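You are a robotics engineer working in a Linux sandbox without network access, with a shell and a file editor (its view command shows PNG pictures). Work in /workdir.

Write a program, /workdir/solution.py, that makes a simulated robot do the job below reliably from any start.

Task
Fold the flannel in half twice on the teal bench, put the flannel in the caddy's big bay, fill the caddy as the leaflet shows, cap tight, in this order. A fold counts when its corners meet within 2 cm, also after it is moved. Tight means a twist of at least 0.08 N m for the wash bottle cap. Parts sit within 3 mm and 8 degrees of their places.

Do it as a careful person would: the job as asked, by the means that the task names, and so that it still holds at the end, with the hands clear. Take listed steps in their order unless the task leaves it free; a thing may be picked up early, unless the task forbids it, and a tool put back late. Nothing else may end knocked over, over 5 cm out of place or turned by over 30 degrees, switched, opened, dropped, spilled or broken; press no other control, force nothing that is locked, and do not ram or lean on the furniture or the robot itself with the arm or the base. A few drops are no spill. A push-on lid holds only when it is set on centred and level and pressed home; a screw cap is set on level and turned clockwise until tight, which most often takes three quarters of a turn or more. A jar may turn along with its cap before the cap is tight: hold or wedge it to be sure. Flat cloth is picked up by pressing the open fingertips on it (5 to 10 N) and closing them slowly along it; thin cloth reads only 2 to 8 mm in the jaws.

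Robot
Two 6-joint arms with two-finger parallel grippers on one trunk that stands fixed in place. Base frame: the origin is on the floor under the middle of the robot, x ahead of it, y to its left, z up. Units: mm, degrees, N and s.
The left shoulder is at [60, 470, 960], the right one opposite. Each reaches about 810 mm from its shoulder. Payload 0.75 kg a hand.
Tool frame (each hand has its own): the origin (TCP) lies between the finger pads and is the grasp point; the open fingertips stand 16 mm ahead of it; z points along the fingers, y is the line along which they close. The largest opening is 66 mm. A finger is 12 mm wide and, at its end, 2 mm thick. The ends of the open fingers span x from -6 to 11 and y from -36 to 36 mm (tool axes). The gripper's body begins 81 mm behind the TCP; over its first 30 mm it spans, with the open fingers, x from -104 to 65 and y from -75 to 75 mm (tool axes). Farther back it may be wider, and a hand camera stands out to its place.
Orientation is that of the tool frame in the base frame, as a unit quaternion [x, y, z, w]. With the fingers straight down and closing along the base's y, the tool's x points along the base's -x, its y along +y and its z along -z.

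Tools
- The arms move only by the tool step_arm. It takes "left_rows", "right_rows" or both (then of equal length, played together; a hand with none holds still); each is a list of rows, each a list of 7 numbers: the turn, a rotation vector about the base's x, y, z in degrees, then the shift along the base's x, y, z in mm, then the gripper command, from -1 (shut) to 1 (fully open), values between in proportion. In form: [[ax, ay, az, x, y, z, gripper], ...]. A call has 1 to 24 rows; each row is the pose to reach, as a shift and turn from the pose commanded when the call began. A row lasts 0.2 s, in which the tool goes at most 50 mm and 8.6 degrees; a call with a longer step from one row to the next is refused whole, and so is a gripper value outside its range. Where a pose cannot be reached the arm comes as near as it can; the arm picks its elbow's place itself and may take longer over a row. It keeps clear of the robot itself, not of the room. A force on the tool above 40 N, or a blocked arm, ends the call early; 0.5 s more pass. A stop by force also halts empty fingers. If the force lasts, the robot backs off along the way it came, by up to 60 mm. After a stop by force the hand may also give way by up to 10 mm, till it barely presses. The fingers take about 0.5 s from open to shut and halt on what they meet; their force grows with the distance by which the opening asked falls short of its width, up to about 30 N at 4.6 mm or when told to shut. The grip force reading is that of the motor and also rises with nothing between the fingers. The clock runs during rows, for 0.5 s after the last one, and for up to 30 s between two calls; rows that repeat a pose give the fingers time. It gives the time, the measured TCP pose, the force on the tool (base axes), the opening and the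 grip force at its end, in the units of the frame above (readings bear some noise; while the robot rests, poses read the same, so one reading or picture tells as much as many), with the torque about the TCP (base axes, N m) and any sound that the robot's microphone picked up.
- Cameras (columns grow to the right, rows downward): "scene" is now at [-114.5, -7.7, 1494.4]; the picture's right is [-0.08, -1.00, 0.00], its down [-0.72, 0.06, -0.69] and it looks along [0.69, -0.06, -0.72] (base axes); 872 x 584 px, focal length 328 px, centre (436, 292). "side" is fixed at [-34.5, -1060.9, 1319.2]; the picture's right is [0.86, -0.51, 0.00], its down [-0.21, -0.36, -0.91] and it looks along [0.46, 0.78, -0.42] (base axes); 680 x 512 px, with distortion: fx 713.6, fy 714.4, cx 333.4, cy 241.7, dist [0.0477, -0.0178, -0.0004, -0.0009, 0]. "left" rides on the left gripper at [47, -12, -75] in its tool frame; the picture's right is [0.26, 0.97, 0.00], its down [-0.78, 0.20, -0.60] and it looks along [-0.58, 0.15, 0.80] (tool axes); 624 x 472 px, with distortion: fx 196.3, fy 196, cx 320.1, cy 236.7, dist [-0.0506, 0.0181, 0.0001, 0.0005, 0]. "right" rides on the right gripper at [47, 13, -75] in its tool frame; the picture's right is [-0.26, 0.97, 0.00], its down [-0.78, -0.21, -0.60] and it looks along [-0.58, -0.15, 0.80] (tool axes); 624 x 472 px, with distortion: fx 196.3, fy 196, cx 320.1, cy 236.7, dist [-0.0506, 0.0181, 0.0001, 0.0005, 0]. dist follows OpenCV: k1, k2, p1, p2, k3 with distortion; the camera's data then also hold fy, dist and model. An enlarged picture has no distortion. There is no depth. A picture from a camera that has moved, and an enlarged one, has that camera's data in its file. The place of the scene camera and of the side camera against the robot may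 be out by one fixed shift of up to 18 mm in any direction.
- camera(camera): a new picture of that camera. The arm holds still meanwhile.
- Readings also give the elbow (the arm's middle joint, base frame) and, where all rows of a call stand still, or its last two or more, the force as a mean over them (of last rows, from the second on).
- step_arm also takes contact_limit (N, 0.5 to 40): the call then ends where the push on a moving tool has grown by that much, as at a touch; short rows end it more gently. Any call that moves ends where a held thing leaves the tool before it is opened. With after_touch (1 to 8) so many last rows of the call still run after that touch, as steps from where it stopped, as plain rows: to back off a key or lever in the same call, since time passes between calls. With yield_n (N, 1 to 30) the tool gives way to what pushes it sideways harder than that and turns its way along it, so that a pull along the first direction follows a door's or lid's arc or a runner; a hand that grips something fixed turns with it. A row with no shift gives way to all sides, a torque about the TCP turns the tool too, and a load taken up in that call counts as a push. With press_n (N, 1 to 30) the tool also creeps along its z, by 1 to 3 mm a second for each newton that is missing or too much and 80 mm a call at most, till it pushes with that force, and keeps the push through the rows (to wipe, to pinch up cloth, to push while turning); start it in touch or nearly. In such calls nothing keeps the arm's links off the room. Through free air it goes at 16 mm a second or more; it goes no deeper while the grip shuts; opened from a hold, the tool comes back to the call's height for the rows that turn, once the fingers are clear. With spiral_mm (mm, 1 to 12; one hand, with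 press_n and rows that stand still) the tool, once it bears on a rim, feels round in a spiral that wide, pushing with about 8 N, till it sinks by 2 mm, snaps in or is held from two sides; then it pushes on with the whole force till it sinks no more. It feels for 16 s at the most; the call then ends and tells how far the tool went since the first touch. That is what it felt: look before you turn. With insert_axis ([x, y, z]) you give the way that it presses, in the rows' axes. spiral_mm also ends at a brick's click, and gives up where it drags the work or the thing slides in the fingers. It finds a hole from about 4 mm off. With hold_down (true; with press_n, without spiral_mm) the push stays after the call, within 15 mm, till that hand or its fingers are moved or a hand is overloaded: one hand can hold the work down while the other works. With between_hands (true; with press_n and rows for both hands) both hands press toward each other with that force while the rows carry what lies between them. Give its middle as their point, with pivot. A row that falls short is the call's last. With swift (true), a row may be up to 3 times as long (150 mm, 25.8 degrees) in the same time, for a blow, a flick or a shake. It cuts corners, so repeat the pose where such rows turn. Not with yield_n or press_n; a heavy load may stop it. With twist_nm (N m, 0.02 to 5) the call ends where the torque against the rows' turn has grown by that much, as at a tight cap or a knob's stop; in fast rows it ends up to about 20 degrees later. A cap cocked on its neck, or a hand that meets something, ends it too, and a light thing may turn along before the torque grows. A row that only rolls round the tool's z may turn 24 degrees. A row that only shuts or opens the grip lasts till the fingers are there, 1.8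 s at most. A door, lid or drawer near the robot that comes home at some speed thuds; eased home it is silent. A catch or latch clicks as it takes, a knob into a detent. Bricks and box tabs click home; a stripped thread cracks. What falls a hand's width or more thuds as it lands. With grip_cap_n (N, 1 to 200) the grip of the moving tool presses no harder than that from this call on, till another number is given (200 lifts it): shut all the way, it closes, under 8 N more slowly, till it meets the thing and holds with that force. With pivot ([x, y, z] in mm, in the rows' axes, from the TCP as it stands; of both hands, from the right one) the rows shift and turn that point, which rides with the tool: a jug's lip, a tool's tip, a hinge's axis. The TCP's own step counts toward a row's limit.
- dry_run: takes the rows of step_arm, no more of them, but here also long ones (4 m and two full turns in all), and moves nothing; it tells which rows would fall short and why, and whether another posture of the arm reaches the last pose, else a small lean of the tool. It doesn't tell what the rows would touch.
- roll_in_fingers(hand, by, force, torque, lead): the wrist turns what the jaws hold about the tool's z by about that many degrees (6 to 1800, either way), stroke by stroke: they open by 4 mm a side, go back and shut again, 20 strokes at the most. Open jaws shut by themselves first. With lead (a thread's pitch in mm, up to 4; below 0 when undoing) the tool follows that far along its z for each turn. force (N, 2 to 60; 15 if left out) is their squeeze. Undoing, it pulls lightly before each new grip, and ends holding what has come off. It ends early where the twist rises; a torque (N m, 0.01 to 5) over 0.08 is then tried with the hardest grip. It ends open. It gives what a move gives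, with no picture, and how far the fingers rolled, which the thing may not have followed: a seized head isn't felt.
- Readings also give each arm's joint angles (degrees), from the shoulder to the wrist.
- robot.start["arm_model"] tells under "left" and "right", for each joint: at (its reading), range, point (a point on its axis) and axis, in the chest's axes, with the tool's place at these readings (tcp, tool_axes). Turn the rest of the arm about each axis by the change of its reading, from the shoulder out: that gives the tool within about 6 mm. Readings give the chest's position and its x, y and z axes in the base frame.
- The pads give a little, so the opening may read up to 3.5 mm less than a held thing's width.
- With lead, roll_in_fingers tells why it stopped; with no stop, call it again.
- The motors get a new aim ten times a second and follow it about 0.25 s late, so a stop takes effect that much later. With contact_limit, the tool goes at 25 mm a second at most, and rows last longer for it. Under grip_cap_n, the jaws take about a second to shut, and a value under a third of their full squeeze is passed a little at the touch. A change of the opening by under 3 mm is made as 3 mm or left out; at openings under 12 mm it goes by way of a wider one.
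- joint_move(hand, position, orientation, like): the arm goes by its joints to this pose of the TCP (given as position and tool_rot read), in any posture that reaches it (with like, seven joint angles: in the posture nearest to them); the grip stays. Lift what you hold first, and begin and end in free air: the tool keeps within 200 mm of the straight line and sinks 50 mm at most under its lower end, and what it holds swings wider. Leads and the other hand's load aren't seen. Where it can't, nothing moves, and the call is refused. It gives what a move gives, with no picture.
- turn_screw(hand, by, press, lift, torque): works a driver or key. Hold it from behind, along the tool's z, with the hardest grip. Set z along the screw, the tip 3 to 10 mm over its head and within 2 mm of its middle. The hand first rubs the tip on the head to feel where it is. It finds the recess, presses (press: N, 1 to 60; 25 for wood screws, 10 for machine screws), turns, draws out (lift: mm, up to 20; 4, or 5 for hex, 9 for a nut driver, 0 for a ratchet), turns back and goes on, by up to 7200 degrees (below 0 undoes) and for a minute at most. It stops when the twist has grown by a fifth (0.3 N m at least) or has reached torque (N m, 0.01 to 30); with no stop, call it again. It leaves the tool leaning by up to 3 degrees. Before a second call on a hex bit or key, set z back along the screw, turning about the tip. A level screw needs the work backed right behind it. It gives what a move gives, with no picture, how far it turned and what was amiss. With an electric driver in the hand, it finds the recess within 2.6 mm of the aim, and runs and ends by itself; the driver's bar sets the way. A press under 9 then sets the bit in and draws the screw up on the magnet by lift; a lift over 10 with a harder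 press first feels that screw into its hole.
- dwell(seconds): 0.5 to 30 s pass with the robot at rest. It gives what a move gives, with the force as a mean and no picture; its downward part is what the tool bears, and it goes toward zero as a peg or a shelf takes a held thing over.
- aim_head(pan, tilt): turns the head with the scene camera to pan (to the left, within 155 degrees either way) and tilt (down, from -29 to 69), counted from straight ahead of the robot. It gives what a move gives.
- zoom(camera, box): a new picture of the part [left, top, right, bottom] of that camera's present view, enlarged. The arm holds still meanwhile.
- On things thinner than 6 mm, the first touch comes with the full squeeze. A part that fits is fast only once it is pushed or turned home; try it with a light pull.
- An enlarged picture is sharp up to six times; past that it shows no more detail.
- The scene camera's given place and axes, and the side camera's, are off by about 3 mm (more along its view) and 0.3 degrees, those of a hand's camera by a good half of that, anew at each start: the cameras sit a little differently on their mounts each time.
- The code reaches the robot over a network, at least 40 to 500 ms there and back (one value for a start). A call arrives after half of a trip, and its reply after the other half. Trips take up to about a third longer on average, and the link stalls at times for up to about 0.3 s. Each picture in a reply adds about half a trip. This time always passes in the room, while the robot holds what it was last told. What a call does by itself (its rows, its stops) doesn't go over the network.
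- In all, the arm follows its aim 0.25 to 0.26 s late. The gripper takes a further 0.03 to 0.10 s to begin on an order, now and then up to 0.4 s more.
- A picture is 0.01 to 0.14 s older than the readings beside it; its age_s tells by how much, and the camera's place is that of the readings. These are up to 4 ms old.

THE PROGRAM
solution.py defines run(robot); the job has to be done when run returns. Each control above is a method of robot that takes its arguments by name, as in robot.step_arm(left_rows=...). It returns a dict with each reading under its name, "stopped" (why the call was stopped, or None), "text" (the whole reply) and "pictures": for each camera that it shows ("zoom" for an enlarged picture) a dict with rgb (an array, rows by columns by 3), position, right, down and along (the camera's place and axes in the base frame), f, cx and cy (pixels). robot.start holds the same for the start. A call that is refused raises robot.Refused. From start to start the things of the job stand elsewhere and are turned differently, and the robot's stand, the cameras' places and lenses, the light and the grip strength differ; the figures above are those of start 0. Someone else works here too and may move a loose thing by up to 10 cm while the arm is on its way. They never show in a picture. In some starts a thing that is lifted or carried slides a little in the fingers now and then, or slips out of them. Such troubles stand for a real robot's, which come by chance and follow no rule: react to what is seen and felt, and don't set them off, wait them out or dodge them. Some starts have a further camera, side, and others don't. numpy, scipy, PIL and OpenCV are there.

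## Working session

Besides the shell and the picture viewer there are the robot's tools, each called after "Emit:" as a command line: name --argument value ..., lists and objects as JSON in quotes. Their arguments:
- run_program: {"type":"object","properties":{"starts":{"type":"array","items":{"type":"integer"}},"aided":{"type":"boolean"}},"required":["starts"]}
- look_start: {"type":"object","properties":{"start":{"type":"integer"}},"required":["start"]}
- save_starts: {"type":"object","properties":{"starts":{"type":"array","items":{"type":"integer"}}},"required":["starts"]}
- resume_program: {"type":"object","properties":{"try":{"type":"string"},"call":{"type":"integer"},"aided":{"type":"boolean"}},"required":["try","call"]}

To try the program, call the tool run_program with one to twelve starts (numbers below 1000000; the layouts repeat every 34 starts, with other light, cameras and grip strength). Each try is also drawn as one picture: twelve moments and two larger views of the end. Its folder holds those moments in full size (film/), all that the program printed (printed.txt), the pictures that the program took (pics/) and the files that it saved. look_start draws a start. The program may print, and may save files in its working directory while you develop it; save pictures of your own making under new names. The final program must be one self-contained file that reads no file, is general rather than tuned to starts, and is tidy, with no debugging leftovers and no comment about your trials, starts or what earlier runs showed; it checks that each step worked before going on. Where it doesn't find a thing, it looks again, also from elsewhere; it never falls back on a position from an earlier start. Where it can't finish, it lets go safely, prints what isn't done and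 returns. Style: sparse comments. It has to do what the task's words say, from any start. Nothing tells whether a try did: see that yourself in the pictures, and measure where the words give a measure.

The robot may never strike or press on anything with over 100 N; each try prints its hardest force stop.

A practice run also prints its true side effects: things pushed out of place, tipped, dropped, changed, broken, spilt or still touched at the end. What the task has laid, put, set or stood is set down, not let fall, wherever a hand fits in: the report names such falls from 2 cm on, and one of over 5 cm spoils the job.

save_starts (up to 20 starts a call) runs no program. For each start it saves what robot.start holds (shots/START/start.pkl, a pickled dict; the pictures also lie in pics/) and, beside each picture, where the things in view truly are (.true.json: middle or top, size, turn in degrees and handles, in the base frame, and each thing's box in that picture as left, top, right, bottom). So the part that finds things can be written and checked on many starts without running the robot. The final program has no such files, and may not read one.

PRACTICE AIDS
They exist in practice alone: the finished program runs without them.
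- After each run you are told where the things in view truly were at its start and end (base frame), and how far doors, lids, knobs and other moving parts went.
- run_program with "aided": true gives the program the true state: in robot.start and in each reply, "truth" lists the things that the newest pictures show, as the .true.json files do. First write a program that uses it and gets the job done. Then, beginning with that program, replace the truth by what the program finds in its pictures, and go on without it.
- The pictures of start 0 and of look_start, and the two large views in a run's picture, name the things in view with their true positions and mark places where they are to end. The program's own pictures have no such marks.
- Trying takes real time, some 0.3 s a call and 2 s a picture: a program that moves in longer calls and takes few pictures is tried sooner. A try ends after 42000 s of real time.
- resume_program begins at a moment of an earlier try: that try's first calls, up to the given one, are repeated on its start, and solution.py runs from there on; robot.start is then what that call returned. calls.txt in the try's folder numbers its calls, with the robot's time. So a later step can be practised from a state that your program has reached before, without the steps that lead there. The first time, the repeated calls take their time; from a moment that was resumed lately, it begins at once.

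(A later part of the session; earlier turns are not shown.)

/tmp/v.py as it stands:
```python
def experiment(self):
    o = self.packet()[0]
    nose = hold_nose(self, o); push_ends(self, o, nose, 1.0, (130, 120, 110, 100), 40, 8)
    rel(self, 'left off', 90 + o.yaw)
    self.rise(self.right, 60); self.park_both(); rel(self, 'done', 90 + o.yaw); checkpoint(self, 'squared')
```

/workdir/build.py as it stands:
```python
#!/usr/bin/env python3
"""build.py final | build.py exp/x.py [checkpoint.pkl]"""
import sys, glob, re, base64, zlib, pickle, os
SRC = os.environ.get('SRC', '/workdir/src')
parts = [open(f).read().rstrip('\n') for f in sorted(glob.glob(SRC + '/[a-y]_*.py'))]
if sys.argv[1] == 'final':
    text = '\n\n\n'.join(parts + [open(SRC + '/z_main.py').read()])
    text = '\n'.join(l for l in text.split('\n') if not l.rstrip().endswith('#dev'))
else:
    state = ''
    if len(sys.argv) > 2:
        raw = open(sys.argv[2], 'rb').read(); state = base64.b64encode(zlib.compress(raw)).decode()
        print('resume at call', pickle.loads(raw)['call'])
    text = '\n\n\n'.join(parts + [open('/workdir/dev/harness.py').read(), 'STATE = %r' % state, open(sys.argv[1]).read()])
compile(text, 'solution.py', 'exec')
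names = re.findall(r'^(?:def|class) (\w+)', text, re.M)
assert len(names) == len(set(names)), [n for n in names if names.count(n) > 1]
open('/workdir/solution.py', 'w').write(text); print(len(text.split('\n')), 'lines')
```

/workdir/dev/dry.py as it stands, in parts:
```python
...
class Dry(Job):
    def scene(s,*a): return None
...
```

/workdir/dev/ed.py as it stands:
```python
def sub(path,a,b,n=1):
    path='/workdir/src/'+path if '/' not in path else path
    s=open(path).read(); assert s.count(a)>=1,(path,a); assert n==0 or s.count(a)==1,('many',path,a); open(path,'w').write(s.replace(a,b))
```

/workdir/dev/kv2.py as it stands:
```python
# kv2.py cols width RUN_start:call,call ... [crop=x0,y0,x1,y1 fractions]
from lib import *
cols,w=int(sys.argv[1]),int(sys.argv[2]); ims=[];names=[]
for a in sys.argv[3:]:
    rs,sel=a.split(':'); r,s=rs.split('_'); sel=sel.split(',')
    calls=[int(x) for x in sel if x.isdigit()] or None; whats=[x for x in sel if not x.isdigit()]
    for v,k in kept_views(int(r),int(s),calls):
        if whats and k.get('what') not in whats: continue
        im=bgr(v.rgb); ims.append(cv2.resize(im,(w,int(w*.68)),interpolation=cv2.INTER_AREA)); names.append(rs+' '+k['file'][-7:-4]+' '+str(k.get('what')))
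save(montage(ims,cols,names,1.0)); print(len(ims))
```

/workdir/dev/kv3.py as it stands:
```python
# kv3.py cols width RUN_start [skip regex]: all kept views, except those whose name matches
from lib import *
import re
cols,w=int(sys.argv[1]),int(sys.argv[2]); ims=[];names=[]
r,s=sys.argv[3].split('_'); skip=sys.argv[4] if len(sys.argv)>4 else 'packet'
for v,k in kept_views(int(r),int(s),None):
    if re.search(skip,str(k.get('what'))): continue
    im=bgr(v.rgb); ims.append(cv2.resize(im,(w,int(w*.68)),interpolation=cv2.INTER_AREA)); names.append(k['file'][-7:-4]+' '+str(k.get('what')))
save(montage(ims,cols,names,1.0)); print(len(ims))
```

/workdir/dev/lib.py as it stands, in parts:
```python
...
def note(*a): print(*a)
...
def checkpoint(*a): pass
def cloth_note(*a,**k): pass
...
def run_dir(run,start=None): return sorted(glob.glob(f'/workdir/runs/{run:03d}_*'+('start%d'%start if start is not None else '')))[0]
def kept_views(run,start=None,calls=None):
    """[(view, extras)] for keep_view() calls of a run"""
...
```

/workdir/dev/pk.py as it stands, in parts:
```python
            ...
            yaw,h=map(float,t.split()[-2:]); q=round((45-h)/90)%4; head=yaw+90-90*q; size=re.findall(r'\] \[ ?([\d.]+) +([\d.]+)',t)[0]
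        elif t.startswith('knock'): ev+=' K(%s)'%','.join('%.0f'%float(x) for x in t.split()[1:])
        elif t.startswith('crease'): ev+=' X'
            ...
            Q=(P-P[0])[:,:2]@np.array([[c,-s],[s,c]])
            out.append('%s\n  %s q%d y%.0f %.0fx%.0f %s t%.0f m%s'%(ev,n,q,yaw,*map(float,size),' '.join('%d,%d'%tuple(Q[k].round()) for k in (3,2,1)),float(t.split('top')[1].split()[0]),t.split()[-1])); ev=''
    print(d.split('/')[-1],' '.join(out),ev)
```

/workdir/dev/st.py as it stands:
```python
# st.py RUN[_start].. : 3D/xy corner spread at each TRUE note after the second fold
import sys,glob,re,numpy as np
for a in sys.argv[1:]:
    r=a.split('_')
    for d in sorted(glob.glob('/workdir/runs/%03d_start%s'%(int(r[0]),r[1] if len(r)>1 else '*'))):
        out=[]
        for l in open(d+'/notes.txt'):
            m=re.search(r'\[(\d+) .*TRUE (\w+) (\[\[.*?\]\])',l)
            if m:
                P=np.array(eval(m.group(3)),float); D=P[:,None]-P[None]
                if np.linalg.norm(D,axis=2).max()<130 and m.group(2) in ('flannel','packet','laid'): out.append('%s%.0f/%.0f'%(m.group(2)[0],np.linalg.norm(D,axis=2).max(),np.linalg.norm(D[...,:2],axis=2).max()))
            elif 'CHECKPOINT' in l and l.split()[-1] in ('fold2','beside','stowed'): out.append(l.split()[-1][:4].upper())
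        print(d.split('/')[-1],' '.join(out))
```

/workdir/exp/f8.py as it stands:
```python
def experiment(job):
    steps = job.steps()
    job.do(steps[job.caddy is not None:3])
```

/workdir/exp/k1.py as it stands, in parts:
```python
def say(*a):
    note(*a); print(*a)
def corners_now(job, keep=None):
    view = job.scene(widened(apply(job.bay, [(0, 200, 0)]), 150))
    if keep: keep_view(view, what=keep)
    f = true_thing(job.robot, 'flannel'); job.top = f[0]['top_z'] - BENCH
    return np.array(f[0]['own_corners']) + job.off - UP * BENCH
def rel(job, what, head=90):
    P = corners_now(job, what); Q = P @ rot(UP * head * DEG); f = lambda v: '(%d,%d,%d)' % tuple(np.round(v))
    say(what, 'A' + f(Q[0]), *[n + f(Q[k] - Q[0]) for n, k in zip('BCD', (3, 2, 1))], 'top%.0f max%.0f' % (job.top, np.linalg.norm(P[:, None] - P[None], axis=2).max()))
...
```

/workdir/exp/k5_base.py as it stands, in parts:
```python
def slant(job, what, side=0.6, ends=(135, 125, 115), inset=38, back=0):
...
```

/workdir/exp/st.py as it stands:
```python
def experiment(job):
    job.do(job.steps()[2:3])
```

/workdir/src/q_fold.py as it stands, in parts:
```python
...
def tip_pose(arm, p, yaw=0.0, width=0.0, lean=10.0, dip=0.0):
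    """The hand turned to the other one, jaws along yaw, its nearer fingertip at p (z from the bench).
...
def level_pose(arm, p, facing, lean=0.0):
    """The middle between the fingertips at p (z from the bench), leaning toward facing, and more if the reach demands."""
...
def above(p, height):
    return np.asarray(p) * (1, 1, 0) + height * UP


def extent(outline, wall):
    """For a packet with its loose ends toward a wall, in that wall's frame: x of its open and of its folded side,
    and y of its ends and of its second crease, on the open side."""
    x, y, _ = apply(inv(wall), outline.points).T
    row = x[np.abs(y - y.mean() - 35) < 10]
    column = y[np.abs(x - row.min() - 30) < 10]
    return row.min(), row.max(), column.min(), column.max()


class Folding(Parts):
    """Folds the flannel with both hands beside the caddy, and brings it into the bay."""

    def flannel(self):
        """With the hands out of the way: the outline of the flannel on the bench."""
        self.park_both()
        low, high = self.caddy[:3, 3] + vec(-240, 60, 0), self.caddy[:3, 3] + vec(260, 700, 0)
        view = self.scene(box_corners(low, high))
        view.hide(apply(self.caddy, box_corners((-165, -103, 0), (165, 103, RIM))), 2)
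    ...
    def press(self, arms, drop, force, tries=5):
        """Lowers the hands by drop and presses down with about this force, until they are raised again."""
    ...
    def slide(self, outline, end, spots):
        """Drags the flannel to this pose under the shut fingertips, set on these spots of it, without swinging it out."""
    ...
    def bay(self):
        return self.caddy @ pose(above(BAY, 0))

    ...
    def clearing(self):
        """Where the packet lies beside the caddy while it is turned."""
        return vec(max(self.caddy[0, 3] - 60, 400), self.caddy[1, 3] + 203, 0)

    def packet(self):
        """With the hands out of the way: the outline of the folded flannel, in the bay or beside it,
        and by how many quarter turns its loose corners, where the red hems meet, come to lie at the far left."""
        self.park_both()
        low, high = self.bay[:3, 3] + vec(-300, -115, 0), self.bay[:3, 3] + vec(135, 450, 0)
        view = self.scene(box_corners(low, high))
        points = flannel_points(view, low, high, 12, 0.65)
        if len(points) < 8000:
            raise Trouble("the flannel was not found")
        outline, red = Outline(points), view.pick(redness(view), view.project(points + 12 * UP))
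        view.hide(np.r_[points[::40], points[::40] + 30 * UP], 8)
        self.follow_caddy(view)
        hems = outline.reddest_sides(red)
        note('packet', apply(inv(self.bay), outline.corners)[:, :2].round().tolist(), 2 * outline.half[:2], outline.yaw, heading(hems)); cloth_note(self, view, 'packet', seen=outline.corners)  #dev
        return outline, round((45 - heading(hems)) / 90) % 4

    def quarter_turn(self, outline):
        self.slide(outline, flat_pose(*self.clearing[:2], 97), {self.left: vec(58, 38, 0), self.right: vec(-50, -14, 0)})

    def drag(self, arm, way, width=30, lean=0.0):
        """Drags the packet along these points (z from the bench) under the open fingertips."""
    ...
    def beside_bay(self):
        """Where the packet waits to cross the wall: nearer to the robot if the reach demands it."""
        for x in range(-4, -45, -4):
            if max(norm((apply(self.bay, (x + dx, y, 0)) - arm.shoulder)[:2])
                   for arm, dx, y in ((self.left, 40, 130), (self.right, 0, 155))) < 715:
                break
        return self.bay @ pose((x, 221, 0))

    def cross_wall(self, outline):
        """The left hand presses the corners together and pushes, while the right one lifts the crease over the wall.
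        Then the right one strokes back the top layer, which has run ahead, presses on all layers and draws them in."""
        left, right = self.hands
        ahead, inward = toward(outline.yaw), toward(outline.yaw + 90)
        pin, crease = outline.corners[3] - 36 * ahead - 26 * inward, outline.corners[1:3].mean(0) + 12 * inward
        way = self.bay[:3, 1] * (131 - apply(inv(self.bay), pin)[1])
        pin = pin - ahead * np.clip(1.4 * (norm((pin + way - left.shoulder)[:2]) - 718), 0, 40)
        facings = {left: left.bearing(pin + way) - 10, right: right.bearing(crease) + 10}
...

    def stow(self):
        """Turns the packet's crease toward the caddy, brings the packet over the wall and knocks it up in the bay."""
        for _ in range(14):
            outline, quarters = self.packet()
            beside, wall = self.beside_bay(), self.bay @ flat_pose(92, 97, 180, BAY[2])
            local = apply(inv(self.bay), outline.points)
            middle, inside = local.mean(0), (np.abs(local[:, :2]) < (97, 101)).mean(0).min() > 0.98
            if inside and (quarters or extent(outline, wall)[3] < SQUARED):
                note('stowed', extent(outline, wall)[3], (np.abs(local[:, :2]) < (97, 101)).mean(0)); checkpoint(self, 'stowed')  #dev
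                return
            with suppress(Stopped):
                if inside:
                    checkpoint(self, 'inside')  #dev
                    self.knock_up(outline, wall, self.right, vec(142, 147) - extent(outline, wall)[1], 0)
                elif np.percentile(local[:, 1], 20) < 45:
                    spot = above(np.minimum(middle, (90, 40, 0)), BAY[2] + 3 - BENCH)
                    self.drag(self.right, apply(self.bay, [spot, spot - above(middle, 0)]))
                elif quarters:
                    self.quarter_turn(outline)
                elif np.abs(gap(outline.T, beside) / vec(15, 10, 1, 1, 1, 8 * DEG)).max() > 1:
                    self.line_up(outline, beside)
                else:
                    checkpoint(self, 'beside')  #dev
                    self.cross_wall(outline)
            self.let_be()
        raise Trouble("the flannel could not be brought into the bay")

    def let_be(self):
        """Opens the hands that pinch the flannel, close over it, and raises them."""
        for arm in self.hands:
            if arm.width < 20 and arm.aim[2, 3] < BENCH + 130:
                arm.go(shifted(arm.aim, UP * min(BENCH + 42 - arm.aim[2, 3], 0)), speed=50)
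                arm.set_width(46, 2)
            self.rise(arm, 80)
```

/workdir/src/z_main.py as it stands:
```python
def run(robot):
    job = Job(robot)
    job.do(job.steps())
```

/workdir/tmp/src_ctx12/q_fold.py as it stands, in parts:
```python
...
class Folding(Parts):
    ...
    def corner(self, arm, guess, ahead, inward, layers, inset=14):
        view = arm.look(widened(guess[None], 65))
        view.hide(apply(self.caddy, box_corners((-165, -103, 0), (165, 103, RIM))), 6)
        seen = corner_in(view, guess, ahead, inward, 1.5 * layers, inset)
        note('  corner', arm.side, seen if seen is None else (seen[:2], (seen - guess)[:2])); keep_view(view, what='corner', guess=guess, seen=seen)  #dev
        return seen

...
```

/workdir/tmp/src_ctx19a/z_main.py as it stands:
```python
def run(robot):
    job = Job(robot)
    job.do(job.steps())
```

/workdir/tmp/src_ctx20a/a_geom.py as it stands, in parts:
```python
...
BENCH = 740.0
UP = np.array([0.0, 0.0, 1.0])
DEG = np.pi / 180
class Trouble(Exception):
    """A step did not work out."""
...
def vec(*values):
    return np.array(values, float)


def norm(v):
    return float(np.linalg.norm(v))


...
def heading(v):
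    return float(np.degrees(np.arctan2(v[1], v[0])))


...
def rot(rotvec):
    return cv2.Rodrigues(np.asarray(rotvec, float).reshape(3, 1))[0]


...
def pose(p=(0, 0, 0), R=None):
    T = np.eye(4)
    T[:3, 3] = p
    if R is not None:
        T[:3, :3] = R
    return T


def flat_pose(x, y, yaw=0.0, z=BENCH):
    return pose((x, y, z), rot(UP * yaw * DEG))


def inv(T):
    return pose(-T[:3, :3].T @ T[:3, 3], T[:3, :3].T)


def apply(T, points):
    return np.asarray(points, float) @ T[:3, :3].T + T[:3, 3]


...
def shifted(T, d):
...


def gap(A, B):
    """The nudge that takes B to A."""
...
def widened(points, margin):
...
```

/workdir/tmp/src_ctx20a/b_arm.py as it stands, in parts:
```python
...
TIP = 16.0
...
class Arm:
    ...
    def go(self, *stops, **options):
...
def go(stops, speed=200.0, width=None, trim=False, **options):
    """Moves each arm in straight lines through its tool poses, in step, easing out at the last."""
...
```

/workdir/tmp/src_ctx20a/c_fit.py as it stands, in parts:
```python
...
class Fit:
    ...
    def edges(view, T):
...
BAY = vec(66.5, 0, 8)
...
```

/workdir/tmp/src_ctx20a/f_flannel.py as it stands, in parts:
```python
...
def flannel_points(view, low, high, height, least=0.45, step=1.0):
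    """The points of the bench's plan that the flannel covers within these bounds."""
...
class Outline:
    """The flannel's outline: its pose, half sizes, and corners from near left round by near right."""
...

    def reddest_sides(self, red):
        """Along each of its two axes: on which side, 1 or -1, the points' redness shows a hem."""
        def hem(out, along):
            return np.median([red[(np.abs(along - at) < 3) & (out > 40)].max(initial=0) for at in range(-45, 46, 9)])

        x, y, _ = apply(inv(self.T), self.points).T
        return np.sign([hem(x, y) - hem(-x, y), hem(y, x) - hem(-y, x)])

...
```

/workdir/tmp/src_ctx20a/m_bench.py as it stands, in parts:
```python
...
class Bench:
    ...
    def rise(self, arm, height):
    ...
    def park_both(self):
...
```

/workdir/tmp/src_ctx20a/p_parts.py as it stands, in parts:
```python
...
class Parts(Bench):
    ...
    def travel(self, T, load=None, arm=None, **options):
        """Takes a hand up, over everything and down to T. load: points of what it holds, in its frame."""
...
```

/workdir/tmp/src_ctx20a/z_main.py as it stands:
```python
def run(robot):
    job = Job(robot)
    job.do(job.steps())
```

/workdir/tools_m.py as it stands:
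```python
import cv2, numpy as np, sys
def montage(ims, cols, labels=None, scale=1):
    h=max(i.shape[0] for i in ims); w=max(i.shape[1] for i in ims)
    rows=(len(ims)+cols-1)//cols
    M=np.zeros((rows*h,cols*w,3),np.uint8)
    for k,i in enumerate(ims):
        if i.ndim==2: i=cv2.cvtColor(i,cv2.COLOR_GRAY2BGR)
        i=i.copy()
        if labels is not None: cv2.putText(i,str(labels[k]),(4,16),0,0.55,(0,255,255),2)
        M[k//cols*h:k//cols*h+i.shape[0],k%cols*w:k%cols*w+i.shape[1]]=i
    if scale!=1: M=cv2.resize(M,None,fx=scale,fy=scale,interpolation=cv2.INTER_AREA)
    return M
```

```bash
cd /workdir; cd dev; python3 kv3.py 4 420 150_13 2 2>&1 | tail -1; cd ..; ./build.py exp/st.py runs/150_start13/ck_squared.pkl
```

```text
4
resume at call 150
2240 lines
```

View /workdir/tmp/a.png

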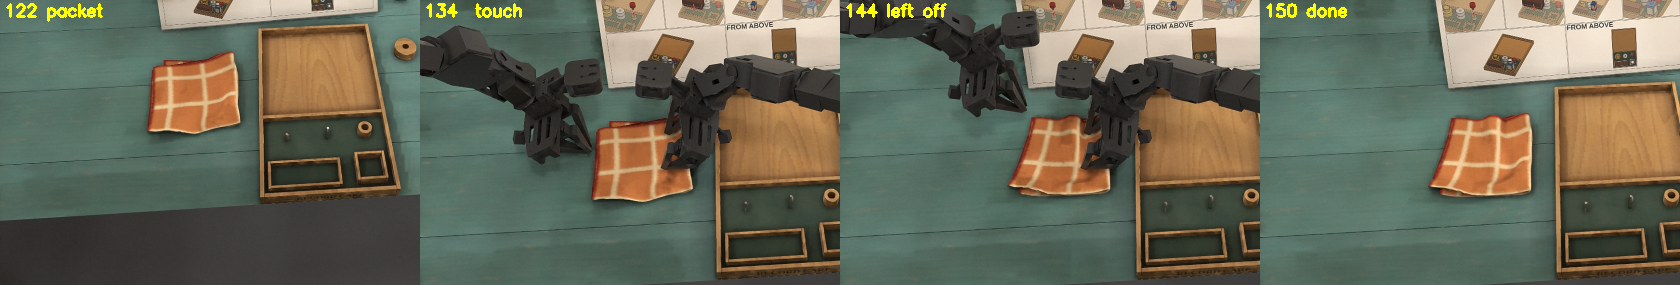

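Emit:
resume_program --try "150_start13" --call 150 --aided true

```text
start 13: the program ran to its end; ended at 391 s after 52 calls; force stops 0; side effects: none; picture: runs/151_start13/film.png
truly, at the start (base frame, mm): flannel middle [407.0, 221.0, 741.0], its own corners [[224.0, 346.0, 741.0], [281.0, 50.0, 741.0], [580.0, 100.0, 741.0], [523.0, 397.0, 743.0]], 100% lying open; teal bench top [520.0, 80.0, 740.0], turned -90.0 degrees; caddy's big bay top [451.0, -70.0, 748.0], turned -90.0 degrees; velvet record brush middle [253.0, -323.0, 758.0], turned 102.0 degrees; record wash bottle middle [326.0, -277.0, 780.0], turned -84.0 degrees; record weight middle [357.0, -422.0, 758.0], turned 125.0 degrees; spindle adapter middle [404.0, -323.0, 749.0], turned 5.0 degrees; spindle adapter middle [646.0, -256.0, 749.0], turned -81.0 degrees; stylus brush middle [387.0, -259.0, 760.0], turned 34.0 degrees; wash bottle cap middle [611.0, -397.0, 749.0], turned 51.0 degrees; brush stand middle [495.0, -235.0, 749.0], turned 180.0 degrees; record care caddy middle [385.0, -70.0, 761.0], turned -90.0 degrees; leaflet middle [683.0, 13.0, 873.0], turned -87.0 degrees
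truly, at the end (base frame, mm): flannel middle [469.0, -39.0, 753.0], its own corners [[543.0, 26.0, 749.0], [537.0, 26.0, 755.0], [535.0, 25.0, 753.0], [534.0, 26.0, 751.0]], 26% lying open; teal bench top [520.0, 80.0, 740.0], turned -90.0 degrees; caddy's big bay top [451.0, -70.0, 748.0], turned -90.0 degrees; velvet record brush middle [253.0, -323.0, 758.0], turned 102.0 degrees; record wash bottle middle [326.0, -277.0, 780.0], turned -84.0 degrees; record weight middle [357.0, -422.0, 758.0], turned 125.0 degrees; spindle adapter middle [404.0, -323.0, 749.0], turned 5.0 degrees; spindle adapter middle [646.0, -256.0, 749.0], turned -81.0 degrees; stylus brush middle [387.0, -259.0, 760.0], turned 34.0 degrees; wash bottle cap middle [611.0, -397.0, 749.0], turned 51.0 degrees; brush stand middle [495.0, -235.0, 749.0], turned 180.0 degrees
```

```bash
cd /workdir/dev; python3 pk.py 151; grep TRUE ../runs/151_start13/notes.txt | cut -c1-150; python3 kv3.py 4 420 151_13 2>&1 | tail -1
```

```text
151_start13 
  151 q0 y-2 149x146 -2,10 -2,8 -7,5 t27 m10  X
  175 q0 y-1 150x150 0,11 -2,9 -7,7 t31 m11  K(21,162,21,167)
  184 q0 y2 160x143 0,9 0,8 0,6 t28 m9  K(-6,141,-0,135)
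  193 q0 y2 160x143 0,9 0,8 0,6 t28 m9  K(-4,141,-0,134)
  202 q0 y2 160x143 0,9 -1,8 0,6 t28 m9  stowed 130.8
[151 288s]    TRUE packet [[503, 210, 1], [498, 203, 6], [495, 208, 4], [493, 208, 3]] top 27.00 AB 10 DC 6 max 10
[167 320s]    TRUE pressed [[501, 107, 1], [496, 101, 5], [493, 106, 4], [491, 105, 3]] top 41.00 AB 10 DC 6 max 10
[175 339s]    TRUE packet [[518, 10, 9], [511, 3, 13], [509, 8, 12], [507, 10, 11]] top 31.00 AB 11 DC 5 max 11
[180 349s]    TRUE dragged [[534, 29, 9], [528, 29, 15], [526, 28, 13], [525, 29, 11]] top 32.00 AB 9 DC 3 max 9
[184 357s]    TRUE packet [[534, 29, 9], [528, 29, 15], [526, 29, 13], [525, 29, 11]] top 28.00 AB 9 DC 3 max 9
[189 366s]    TRUE dragged [[534, 29, 9], [528, 29, 15], [526, 28, 13], [525, 29, 11]] top 31.00 AB 9 DC 3 max 9
[193 374s]    TRUE packet [[534, 29, 9], [528, 29, 15], [526, 29, 13], [525, 29, 11]] top 28.00 AB 9 DC 3 max 9
[198 383s]    TRUE dragged [[534, 29, 9], [528, 29, 15], [526, 28, 13], [525, 29, 11]] top 31.00 AB 9 DC 3 max 9
[202 391s]    TRUE packet [[534, 29, 9], [528, 29, 15], [526, 28, 13], [525, 29, 11]] top 28.00 AB 9 DC 3 max 9
4
```

```bash
cd /workdir/dev; cat > /tmp/e.py <<'EOF'
from ed import sub
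import re
p='/workdir/src/q_fold.py'; s=open(p).read()
a=s.index("    def quarter_turn(self, outline):"); b=s.index("    def cross_wall(self, outline):")
s=s[:a]+'''    def beside_bay(self, outline):
        """Where the packet waits to cross the wall: nearer to the robot if the reach demands it."""
        for x in range(-4, -45, -4):
            if max(norm((apply(self.bay, (x + dx, y, 0)) - arm.shoulder)[:2])
                   for arm, dx, y in ((self.left, 40, 130), (self.right, 0, 155))) < 715:
                break
        return self.bay @ pose((x, 142 - outline.edges()[2], 0))

    def line_up(self, outline, quarters):
        """Turns or shifts the packet toward its place beside the bay, second crease first. False if it lies there."""
        beside = self.beside_bay(outline)
        if quarters:
            self.slide(outline, flat_pose(*self.clearing[:2], -97), {self.left: vec(-38, 58, 0), self.right: vec(14, -50, 0)})
        elif np.abs(gap(outline.T, beside) / vec(15, 10, 1, 1, 1, 10 * DEG)).max() > 1:
            self.slide(outline, beside, {self.left: vec(40, 45, 0), self.right: vec(-45, -45, 0)})
        else:
            return False
        return True

    def set_on(self, arm, T, width, force):
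        """Sets the fingertips down from above, and presses."""
        self.travel(shifted(T, 50 * UP), arm=arm, width=width)
        arm.go(shifted(T, 17 * UP), speed=80, trim=True)
        self.press([arm], 17, force, 1 + 4 * (force > 3))

    def tuck(self, outline):
        """The right hand holds the second crease, and the left fingertips push the loose ends toward it on a slant.
        They take along each layer as they come to it, which brings the corners together."""
        left, right = self.hands
        folded, _, crease, ends = outline.edges()
        hold = level_pose(right, apply(outline.T, (-8, crease + 24, 3)), outline.yaw + 75, 35)

        def at(inward, back=0, height=0):
            return level_pose(left, apply(outline.T, (folded + 102 + inward, ends + 5 - inward + back, height)), outline.yaw - 82, 25)

        depth = ends - crease - 100
        note('  tuck', *outline.edges())  #dev
        self.set_on(right, hold, 66, 6)
        self.set_on(left, at(0, 14), 8, 2)
        left.go(at(0, 2), at(depth), speed=30)
        cloth_note(self, self.scene(widened(outline.corners, 60)), 'tucked')  #dev
        left.go(at(depth, 12, 6), at(depth, 16, 50), speed=50)

    def square_up(self):
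        """Lays the packet beside the bay and brings its corners together."""
        tucks = 0
        for _ in range(10):
            outline, quarters = self.packet()
            if tucks and outline.stagger() < 8 + 3 * tucks:
                checkpoint(self, 'squared')  #dev
                return
            with suppress(Stopped):
                if not self.line_up(outline, quarters):
                    checkpoint(self, 'turned')  #dev
                    self.tuck(outline)
                    tucks += 1
            self.let_be()
        raise Trouble("the flannel's corners could not be brought together")

    # Into the bay

'''+s[b:]
a=s.index("    def stow(self):"); b=s.index("    def let_be(self):")
s=s[:a]+'''    def drag(self, way, width):
        """Drags the packet over the bay's floor, along these points of it, under the open right fingertips."""
        first, *poses = (level_pose(self.right, apply(self.bay, above(p, BAY[2] + 3 - BENCH)), 78) for p in way)
        self.set_on(self.right, first, width, 6)
        self.right.go(*poses, speed=40)
        self.right.go(shifted(self.right.aim, 50 * UP), speed=60)

    def stow(self):
        """Brings the packet over the wall, and draws it on till all of it lies in the bay."""
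        for _ in range(10):
            outline, quarters = self.packet()
            local = apply(inv(self.bay), outline.points)
            middle, (low, high) = local.mean(0), np.percentile(local, (1, 99), axis=0)
            if -97 < low[0] < -55 and -99 < low[1] and high[1] < 99:
                note('stowed', low, high); checkpoint(self, 'stowed')  #dev
                return
            with suppress(Stopped):
                if np.percentile(local[:, 1], 20) < 45:
                    spot = np.minimum(middle, (90, 40, 0))
                    self.drag([spot, spot - middle], 30)
                elif not self.line_up(outline, quarters):
                    checkpoint(self, 'beside')  #dev
                    self.cross_wall(outline)
            self.let_be()
        raise Trouble("the flannel could not be brought into the bay")

'''+s[b:]
a=s.index("def extent(outline, wall):"); b=s.index("class Folding")
s=s[:a]+s[b:]
s=re.sub(r"SQUARED = 132 .*\n","",s)
s=s.replace("2 * outline.half[:2], outline.yaw, heading(hems));","2 * outline.half[:2], 'stagger', outline.stagger(), outline.yaw, heading(hems));")
s=s.replace("apply(outline.T, (-8, crease + 24, 3))","apply(outline.T, (-8, crease + 24, 3 - BENCH))").replace("ends + 5 - inward + back, height))","ends + 5 - inward + back, height - BENCH))")
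open(p,'w').write(s)
sub('f_flannel.py','''    def reddest_sides(self, red):''','''    def edges(self):
        """In its own frame: x of the near and the far edge, and y of the right and the left one, close to the far left corner."""
        x, y, _ = apply(inv(self.T), self.points).T
        rows = [x[np.abs(y - at) < 4] for at in range(0, 51, 10)]
        columns = [y[np.abs(x - at) < 4] for at in range(0, 51, 10)]
        return [np.median([end(line) for line in lines]) for lines in (rows, columns) for end in (min, max)]

    def stagger(self):
        """How deep a step the layers leave in the far left corner."""
        x, y, _ = apply(inv(self.T), self.points).T
        near = (x > x[(x + y).argmax()] - 35) & (y > y[(x + y).argmax()] - 35)
        return x[near].max() + y[near].max() - (x + y).max()

    def reddest_sides(self, red):''')
EOF
python3 - < /tmp/e.py; cat lib.py | head -50; sed -n 1,30p kv3.py
```

```text
import sys,glob,os,json,pickle,time
sys.path.insert(0,'/workdir')
from tools_m import montage
for _f in sorted(glob.glob('/workdir/src/[a-y]_*.py')): exec(compile(open(_f).read(),_f,'exec'))
np.set_printoptions(linewidth=200,suppress=True,precision=2)
def load_pic(path):
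    d=json.load(open(path[:-4]+'.json')); d['rgb']=np.ascontiguousarray(cv2.imread(path)[...,::-1]); return d
def shot(k): return pickle.load(open(f'/workdir/shots/{k}/start.pkl','rb'))
def truth(k):
    T={}
    for f in glob.glob(f'/workdir/shots/{k}/pics/*.true.json'):
        for th in json.load(open(f))['things']: T[(th['name'],tuple(th.get('centre',th.get('top'))))]=th
    return list(T.values())
def save(im,name='a'): cv2.imwrite(f'/workdir/tmp/{name}.png',im)
def bgr(a): return np.ascontiguousarray(np.clip(a,0,255).astype(np.uint8)[...,::-1])
def dots(view,px,K=2,box=None,im=None,col=(255,255,255)):
    box=np.array(box if box is not None else [0,0,*view.size]).astype(int)
    if im is None: im=cv2.resize(bgr(view.rgb[box[1]:box[3],box[0]:box[2]]),None,fx=K,fy=K,interpolation=cv2.INTER_CUBIC)
    for u in px: cv2.circle(im,tuple(int(a) for a in (u-box[:2]+.5)*K),1,col,-1)
    return im
def note(*a): print(*a)
def load_log(run):
    d=glob.glob(f'/workdir/runs/{run:03d}_*')[0]
    return d,pickle.load(open(d+'/log.pkl','rb'))
def keep_view(*a,**k): pass
def checkpoint(*a): pass
def cloth_note(*a,**k): pass
class Fake:
    pass
def run_dir(run,start=None): return sorted(glob.glob(f'/workdir/runs/{run:03d}_*'+('start%d'%start if start is not None else '')))[0]
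def kept_views(run,start=None,calls=None):
    """[(view, extras)] for keep_view() calls of a run"""
    d=run_dir(run,start); pics={}
    for f in glob.glob(d+'/pics/*.png'):
        j=json.load(open(f[:-4]+'.json')); pics[f]=j
    out=[]
    for f in sorted(glob.glob(d+'/view_*.pkl')):
        if calls is not None and int(f[-7:-4]) not in calls: continue
        k=pickle.load(open(f,'rb')); v=View.__new__(View); v.__dict__.update(k.pop('view')[1])
        if 'jpg' in v.__dict__:
            import zlib
            v.rgb=cv2.imdecode(v.__dict__.pop('jpg'),1); v.hidden=np.unpackbits(np.frombuffer(zlib.decompress(v.hidden),np.uint8))[:v.rgb[...,0].size].reshape(v.rgb.shape[:2])>0
        if 'rgb' not in v.__dict__:
            g=min(pics,key=lambda g:norm(np.array(pics[g]['position'])-v.told[:3,3])+abs(pics[g]['f']-v.f[0])+abs(pics[g]['cx']-.5-v.c[0]))
            v.rgb=np.ascontiguousarray(cv2.imread(g)[...,::-1])
        if 'hidden' not in v.__dict__: v.hidden=np.zeros(v.rgb.shape[:2],bool)
        k['file']=f; out.append((v,k))
    return out
# kv3.py cols width RUN_start [skip regex]: all kept views, except those whose name matches
from lib import *
import re
cols,w=int(sys.argv[1]),int(sys.argv[2]); ims=[];names=[]
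r,s=sys.argv[3].split('_'); skip=sys.argv[4] if len(sys.argv)>4 else 'packet'
for v,k in kept_views(int(r),int(s),None):
    if re.search(skip,str(k.get('what'))): continue
    im=bgr(v.rgb); ims.append(cv2.resize(im,(w,int(w*.68)),interpolation=cv2.INTER_AREA)); names.append(k['file'][-7:-4]+' '+str(k.get('what')))
save(montage(ims,cols,names,1.0)); print(len(ims))
```

```bash
cd /workdir/dev; cat > stag.py <<'EOF'
# stag.py RUN_start.. : edges and stagger of packet looks with the corners at far left, against the truth
from lib import *
for a in sys.argv[1:]:
    r,s=map(int,a.split('_')); print(a)
    for f in sorted(glob.glob(run_dir(r,s)+'/view_*.pkl')):
        n=int(f[-7:-4]); (v,k),=kept_views(r,s,[n])
        if k.get('what')!='packet': continue
        t={x['name']:x for x in k['truth']}; P=np.array(t['flannel']['own_corners']); c=np.array(t['flannel']['centre'])
        d=P.mean(0)-c
        if d[0]<0 or d[1]<0: continue
        pts=flannel_points(v,c+(-160,-140,0),c+(160,140,0),12,.65); o=Outline(pts); Q=(P-P[0])@rot(UP*(90+o.yaw)*DEG); e=o.edges()
        print('  ',n,'w%.0f l%.0f stag %.0f'%(e[1]-e[0],e[3]-e[2],o.stagger()),' '.join('%d,%d'%tuple(Q[i,:2].round()) for i in (3,2,1)))
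EOF
python3 stag.py 146_1 146_13 146_14 146_28 146_3 146_5 149_13 151_13
```

```text
146_1Traceback (most recent call last):
  File "/workdir/dev/stag.py", line 11, in <module>
    pts=flannel_points(v,c+(-160,-140,0),c+(160,140,0),12,.65); o=Outline(pts); Q=(P-P[0])@rot(UP*(90+o.yaw)*DEG); e=o.edges()
                                                                  ~~~~~~~^^^^^
  File "/workdir/src/f_flannel.py", line 28, in __init__
    self.points, self.half = points, np.ptp(local, axis=0) / 2
                                     ~~~~~~^^^^^^^^^^^^^^^
    return _methods._ptp(a, axis=axis, out=out, **kwargs)
           ~~~~~~~~~~~~~^^^^^^^^^^^^^^^^^^^^^^^^^^^^^^^^^
    umr_maximum(a, axis, None, out, keepdims),
    ~~~~~~~~~~~^^^^^^^^^^^^^^^^^^^^^^^^^^^^^^
ValueError: zero-size array to reduction operation maximum which has no identity
```

```bash
cd /workdir/dev; sed -i 's/        pts=flannel_points/        v.hidden[:]=False; pts=flannel_points/' stag.py; python3 stag.py 146_1 146_13 146_14 146_28 146_3 146_5 149_13 151_13 | awk '{printf "%s |", $0} NR%3==0{print ""}'
```

```text
146_1 |   187 w148 l145 stag 18 13,15 25,17 23,17 |   207 w147 l148 stag 19 14,14 27,16 25,16 |
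   235 w146 l161 stag 12 20,15 38,15 30,14 |   245 w144 l127 stag 1 3,3 4,5 5,4 |146_13 |
   174 w148 l135 stag 18 13,18 15,23 16,25 |   192 w147 l136 stag 18 12,19 16,24 16,27 |   219 w152 l142 stag 21 15,20 16,25 18,27 |
   228 w146 l129 stag 5 5,0 6,5 8,6 |146_14 |   180 w141 l139 stag 14 11,18 9,19 7,13 |
   201 w140 l139 stag 14 12,18 10,18 8,14 |   228 w141 l146 stag 7 4,14 3,15 1,12 |   237 w147 l137 stag 8 3,6 3,6 3,4 |
   246 w147 l134 stag 8 3,6 3,6 3,3 |   256 w148 l134 stag 9 3,6 3,6 3,3 |   266 w149 l133 stag 9 3,6 3,6 3,3 |
   276 w150 l131 stag 8 3,6 3,6 3,3 |146_28 |   169 w144 l156 stag 11 25,27 33,7 28,7 |
   188 w144 l156 stag 10 25,27 34,8 29,7 |   215 w150 l154 stag 10 28,23 41,5 25,2 |   225 w160 l128 stag 12 13,13 14,-1 8,1 |
   236 w148 l155 stag 9 29,19 35,0 28,-2 |   245 w171 l123 stag 13 5,18 5,0 5,-2 |146_3 |
   192 w150 l155 stag 26 18,24 38,28 35,28 |   209 w149 l154 stag 21 18,23 38,26 36,26 |   236 w144 l167 stag 12 17,12 39,15 29,13 |
   245 w149 l130 stag 6 15,1 13,2 13,0 |   256 w140 l159 stag 13 19,6 44,11 38,13 |   265 w142 l127 stag 1 4,1 4,2 7,4 |
   275 w139 l160 stag 13 9,5 42,15 35,17 |   284 w142 l131 stag 7 6,3 7,11 4,10 |   294 w139 l159 stag 17 12,6 42,19 36,20 |
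   303 w148 l134 stag 6 13,1 21,13 21,14 |146_5 |   178 w142 l137 stag 18 16,15 18,18 16,17 |
   195 w140 l138 stag 19 15,16 16,19 15,17 |   213 w143 l138 stag 17 16,15 18,18 16,17 |   240 w143 l139 stag 16 23,13 23,18 25,16 |
   250 w149 l126 stag 10 7,24 7,27 8,27 |149_13 |   120 w144 l140 stag 17 9,15 20,20 17,17 |
151_13 |   151 w143 l128 stag 2 -2,10 -2,8 -7,5 |   175 w143 l143 stag 2 0,11 -2,9 -7,7 |
   184 w152 l136 stag 9 0,9 0,8 0,6 |   193 w152 l135 stag 11 0,9 0,8 0,6 |   202 w151 l133 stag 11 0,9 -1,8 0,6 |
```

```bash
cd /workdir; python3 - <<'EOF'
s=open('dev/pk.py').read()
s=s.replace("elif t.startswith('knock')","elif t.startswith(('knock','tuck'))")
s=s.replace("size=re.findall(r'\\] \\[ ?([\\d.]+) +([\\d.]+)',t)[0]","size=re.findall(r'\\] \\[ ?([\\d.]+) +([\\d.]+)',t)[0]; stag=re.findall(r'stagger (\\d+)',t)")
s=s.replace("t%.0f m%s'%","t%.0f m%s s%s'%").replace("t.split()[-1])); ev=''","t.split()[-1],''.join(stag))); ev=''")
open('dev/pk.py','w').write(s)
EOF
./build.py exp/f8.py runs/146_start28/ck_fold2.pkl
```

```text
resume at call 94
2251 lines
```

Emit:
resume_program --try "146_start28" --call 94 --aided true

```text
start 28: the program ran to its end; ended at 683 s after 247 calls; force stops 0; side effects: none; picture: runs/152_start28/film.png
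truly, at the start (base frame, mm): flannel middle [492.0, 115.0, 741.0], its own corners [[315.0, 249.0, 741.0], [357.0, -50.0, 741.0], [658.0, -14.0, 741.0], [617.0, 285.0, 743.0]], 100% lying open; teal bench top [620.0, -20.0, 740.0], turned -90.0 degrees; caddy's big bay top [551.0, -170.0, 748.0], turned -90.0 degrees; velvet record brush middle [347.0, -338.0, 758.0], turned -91.0 degrees; record wash bottle middle [290.0, -314.0, 780.0], turned -92.0 degrees; record weight middle [469.0, -522.0, 758.0], turned 115.0 degrees; spindle adapter middle [569.0, -467.0, 749.0], turned 72.0 degrees; spindle adapter middle [639.0, -419.0, 749.0], turned 13.0 degrees; stylus brush middle [496.0, -316.0, 760.0], turned 131.0 degrees; wash bottle cap middle [448.0, -422.0, 749.0], turned 84.0 degrees; record care caddy middle [485.0, -170.0, 761.0], turned -90.0 degrees; brush stand middle [595.0, -335.0, 749.0], turned -180.0 degrees
truly, at the end (base frame, mm): flannel middle [544.0, -169.0, 753.0], its own corners [[621.0, -117.0, 749.0], [628.0, -107.0, 755.0], [627.0, -96.0, 749.0], [606.0, -101.0, 749.0]], 28% lying open; teal bench top [620.0, -20.0, 740.0], turned -90.0 degrees; caddy's big bay top [552.0, -170.0, 748.0], turned -90.0 degrees; velvet record brush middle [347.0, -338.0, 758.0], turned -91.0 degrees; record wash bottle middle [290.0, -314.0, 780.0], turned -92.0 degrees; record weight middle [469.0, -522.0, 758.0], turned 115.0 degrees; spindle adapter middle [569.0, -467.0, 749.0], turned 72.0 degrees; spindle adapter middle [639.0, -419.0, 749.0], turned 13.0 degrees; stylus brush middle [496.0, -316.0, 760.0], turned 131.0 degrees; wash bottle cap middle [448.0, -422.0, 749.0], turned 84.0 degrees; brush stand middle [595.0, -335.0, 749.0],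 turned -180.0 degrees; record care caddy middle [485.0, -170.0, 761.0], turned -90.0 degrees
```

```bash
cd /workdir/dev; python3 pk.py 152; cd ..; ./build.py exp/f8.py runs/146_start3/ck_fold2.pkl
```

```text
152_start28 fAB34DC14max34 
  102 q3 y4 169x152 21,26 30,11 18,4 t30 m34 s10 
  119 q0 y2 147x164 20,24 29,10 20,3 t24 m31 s12 
  140 q0 y-6 148x167 20,25 31,12 22,5 t23 m33 s11  K(-70,66,-81,78)
  160 q0 y-10 157x164 24,22 25,4 21,-2 t19 m32 s11 
  179 q0 y-3 154x164 24,22 27,4 20,-3 t20 m33 s12  K(-81,66,-74,76)
  200 q0 y-11 164x160 13,18 12,-5 4,-10 t24 m30 s17 
  219 q0 y-0 156x161 15,18 17,-4 9,-10 t22 m29 s14  K(-81,67,-67,75)
  240 q0 y-6 162x158 13,18 15,-7 7,-10 t22 m29 s15 
  241 q0 y-6 162x158 13,17 15,-8 7,-10 t22 m29 s15 
  261 q0 y2 157x159 15,16 16,-8 9,-10 t21 m28 s12  X
  279 q0 y4 157x159 15,16 16,-8 8,-11 t21 m28 s12  X
  297 q0 y7 156x158 15,16 16,-8 8,-10 t21 m28 s12  X
  314 q0 y9 155x159 15,16 16,-8 9,-9 t22 m26 s12  X
  341 q0 y-6 160x158 14,17 22,-4 11,-6 t33 m24 s11  stowed [-81.
resume at call 113
2251 lines
```

```bash
cd /workdir/dev; awk -F'[][ ]' '$2>=140 && $2<=161 || $2>=261 && $2<=280' ../runs/152_start28/notes.txt | grep -vE "follow" | cut -c1-160; grep -E "TRUE tucked|crease" ../runs/152_start28/notes.txt | cut -c1-150; python3 kv2.py 4 420 152_28:140,160,200,261 152_28:tucked | tail -1
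```

```text
[140 266s] packet [[-96.0, 307.0], [-104.0, 154.0], [27.0, 139.0], [38.0, 282.0]] [148.05 167.18] stagger 11.83 -6.00 45.00
[140 266s]    TRUE packet [[598, 92, 1], [595, 114, 4], [589, 124, 1], [575, 115, 1]] top 23.00 AB 33 DC 12 max 33
[140 266s] CHECKPOINT turned
[140 266s]   tuck -69.86 66.49 -81.39 77.80
[143 275s]   press [('right', '0.3 push 6.0 f 2.9', array([-7.2, -5.4]))]
[144 276s]   press [('right', '0.3 push 9.1 f 2.5', array([0.7, 0.7]))]
[145 277s]   press [('right', '0.1 push 12.6 f 5.7', array([-5. , -4.2]))]
[148 285s]   press [('left', '0.6 push 2.0 f 4.4', array([-11.6,   6.2]))]
[150 290s]    TRUE tucked [[596, 75, 1], [599, 64, 6], [598, 71, 2], [583, 107, 1]] top 32.00 AB 35 DC 8 max 46
[160 310s] packet [[-85.0, 309.0], [-104.0, 154.0], [29.0, 136.0], [52.0, 272.0]] [156.65 163.85] stagger 11.24 -9.81 45.00
[160 310s]    TRUE packet [[599, 84, 1], [604, 104, 9], [599, 109, 3], [581, 111, 1]] top 19.00 AB 32 DC 9 max 32
[261 510s] packet [[-99.0, 286.0], [-93.0, 133.0], [45.0, 139.0], [34.0, 284.0]] [156.69 158.62] stagger 12.47 2.11 45.00
[261 510s]    TRUE packet [[587, 100, 1], [597, 109, 5], [594, 116, 1], [570, 114, 1]] top 21.00 AB 22 DC 9 max 28
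[261 510s] CHECKPOINT beside
[265 523s]   press [('left', '4.3 push 6.0 f 5.2', array([-5.6,  3.1])), ('right', '0.7 push 6.0 f 2.5', array([-3.6, -3.4]))]
[266 524s]   press [('right', '0.4 push 9.5 f 3.6', array([-2.9, -3.7]))]
[267 525s]   press [('right', '0.2 push 11.9 f 4.7', array([-4.6, -5.7]))]
[270 531s]   crease 0.00
[279 548s] packet [[-99.0, 279.0], [-86.0, 128.0], [44.0, 137.0], [35.0, 284.0]] [156.54 158.84] stagger 12.36 3.67 45.00
[279 548s]    TRUE packet [[588, 100, 1], [598, 109, 5], [595, 116, 1], [571, 114, 1]] top 21.00 AB 22 DC 9 max 28
[279 548s] CHECKPOINT beside+
[150 290s]    TRUE tucked [[596, 75, 1], [599, 64, 6], [598, 71, 2], [583, 107, 1]] top 32.00 AB 35 DC 8 max 46
[190 370s]    TRUE tucked [[597, 81, 1], [610, 74, 9], [606, 79, 2], [585, 87, 1]] top 29.00 AB 13 DC 9 max 29
[230 450s]    TRUE tucked [[594, 86, 1], [606, 84, 14], [605, 87, 7], [582, 91, 1]] top 32.00 AB 13 DC 8 max 28
[270 531s]   crease 0.00
[288 569s]   crease 0.00
[305 607s]   crease 0.00
[323 649s]   crease 2.40
7
```

View /workdir/tmp/a.png

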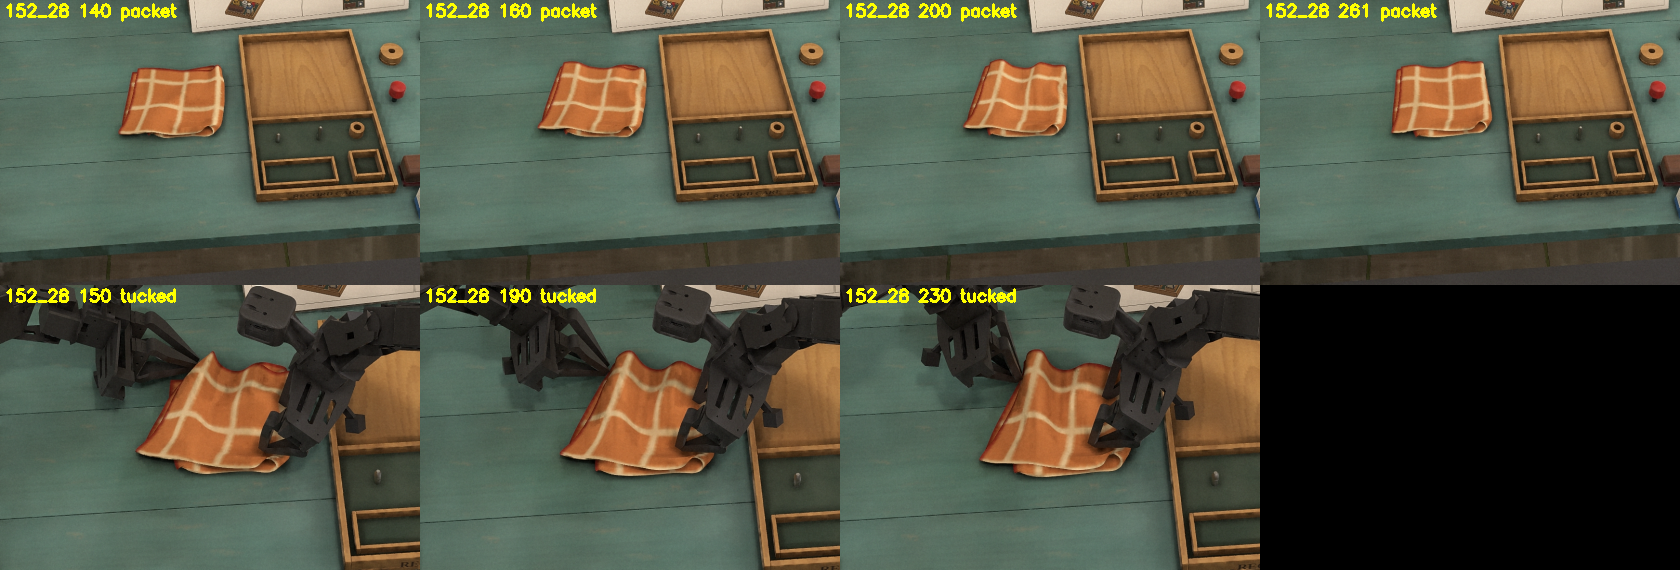

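```bash
cd /workdir; cp -r src tmp/src_ctx20b
cat > exp/h2_base.py <<'EOF'
def extent(outline, wall):
    x, y, _ = apply(inv(wall), outline.points).T
    row = x[np.abs(y - y.mean() - 35) < 10]
    column = y[np.abs(x - row.min() - 30) < 10]
    return row.min(), row.max(), column.min(), column.max(), x.min(), x[np.abs(y - column.max() + 105) < 6].max()
def side_knock(job, sides=(140, 130, 120), ends=(150, 135, 117), follow=30):
    o = job.packet()[0]; L, R = job.hands; wall = job.caddy @ pose((0, 103, -BENCH))
    side, _, end, nose, tip, folded = extent(o, wall); say('side %.0f end %.0f nose %.0f tip %.0f folded %.0f yaw %.0f' % (side, end, nose, tip, folded, o.yaw))
    hold = lambda n, h=3: level_pose(L, apply(wall, (side + 70, n - 36, h)), -78, 28)
    at = lambda x, y, h=0: tip_pose(R, apply(wall, (x - 3, y, h)), lean=25, dip=10)
    job.set_on(L, hold(nose), 66, 6)
    job.set_on(R, at(tip - 10, nose - 105), 0, 2); rel(job, ' set', -90)
    for s in sides:
        R.go(at(folded - s, nose - 105), speed=30); rel(job, ' side%d/%.0f' % (s, folded - 3 - apply(inv(wall) @ R.T, (4, 0, TIP))[0]), -90)
    for e in ends:
        y = max(e - 105, follow); go({L: [hold(e)], R: [at(folded - s, y)]}, speed=30); rel(job, ' end%d' % e, -90)
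    R.go(at(folded - s - 25, y + 3, 4), at(folded - s - 40, y + 3, 50), speed=50); rel(job, ' right off', -90)
    job.rise(L, 60); job.park_both(); rel(job, 'done', -90); checkpoint(job, 'squared')
EOF
sed -i 's/view = job.scene(widened(apply(job.bay, \[(0, 200, 0)\]), 150))/view = job.scene(widened(apply(job.caddy, [(10, 190, 0)]), 150))/' exp/h_base.py
echo "def experiment(self): side_knock(self)" > /tmp/v.py
cat exp/h_base.py exp/h2_base.py /tmp/v.py > exp/k1.py; ./build.py exp/k1.py runs/146_start13/ck_turned.pkl
```

```text
resume at call 127
2297 lines
```

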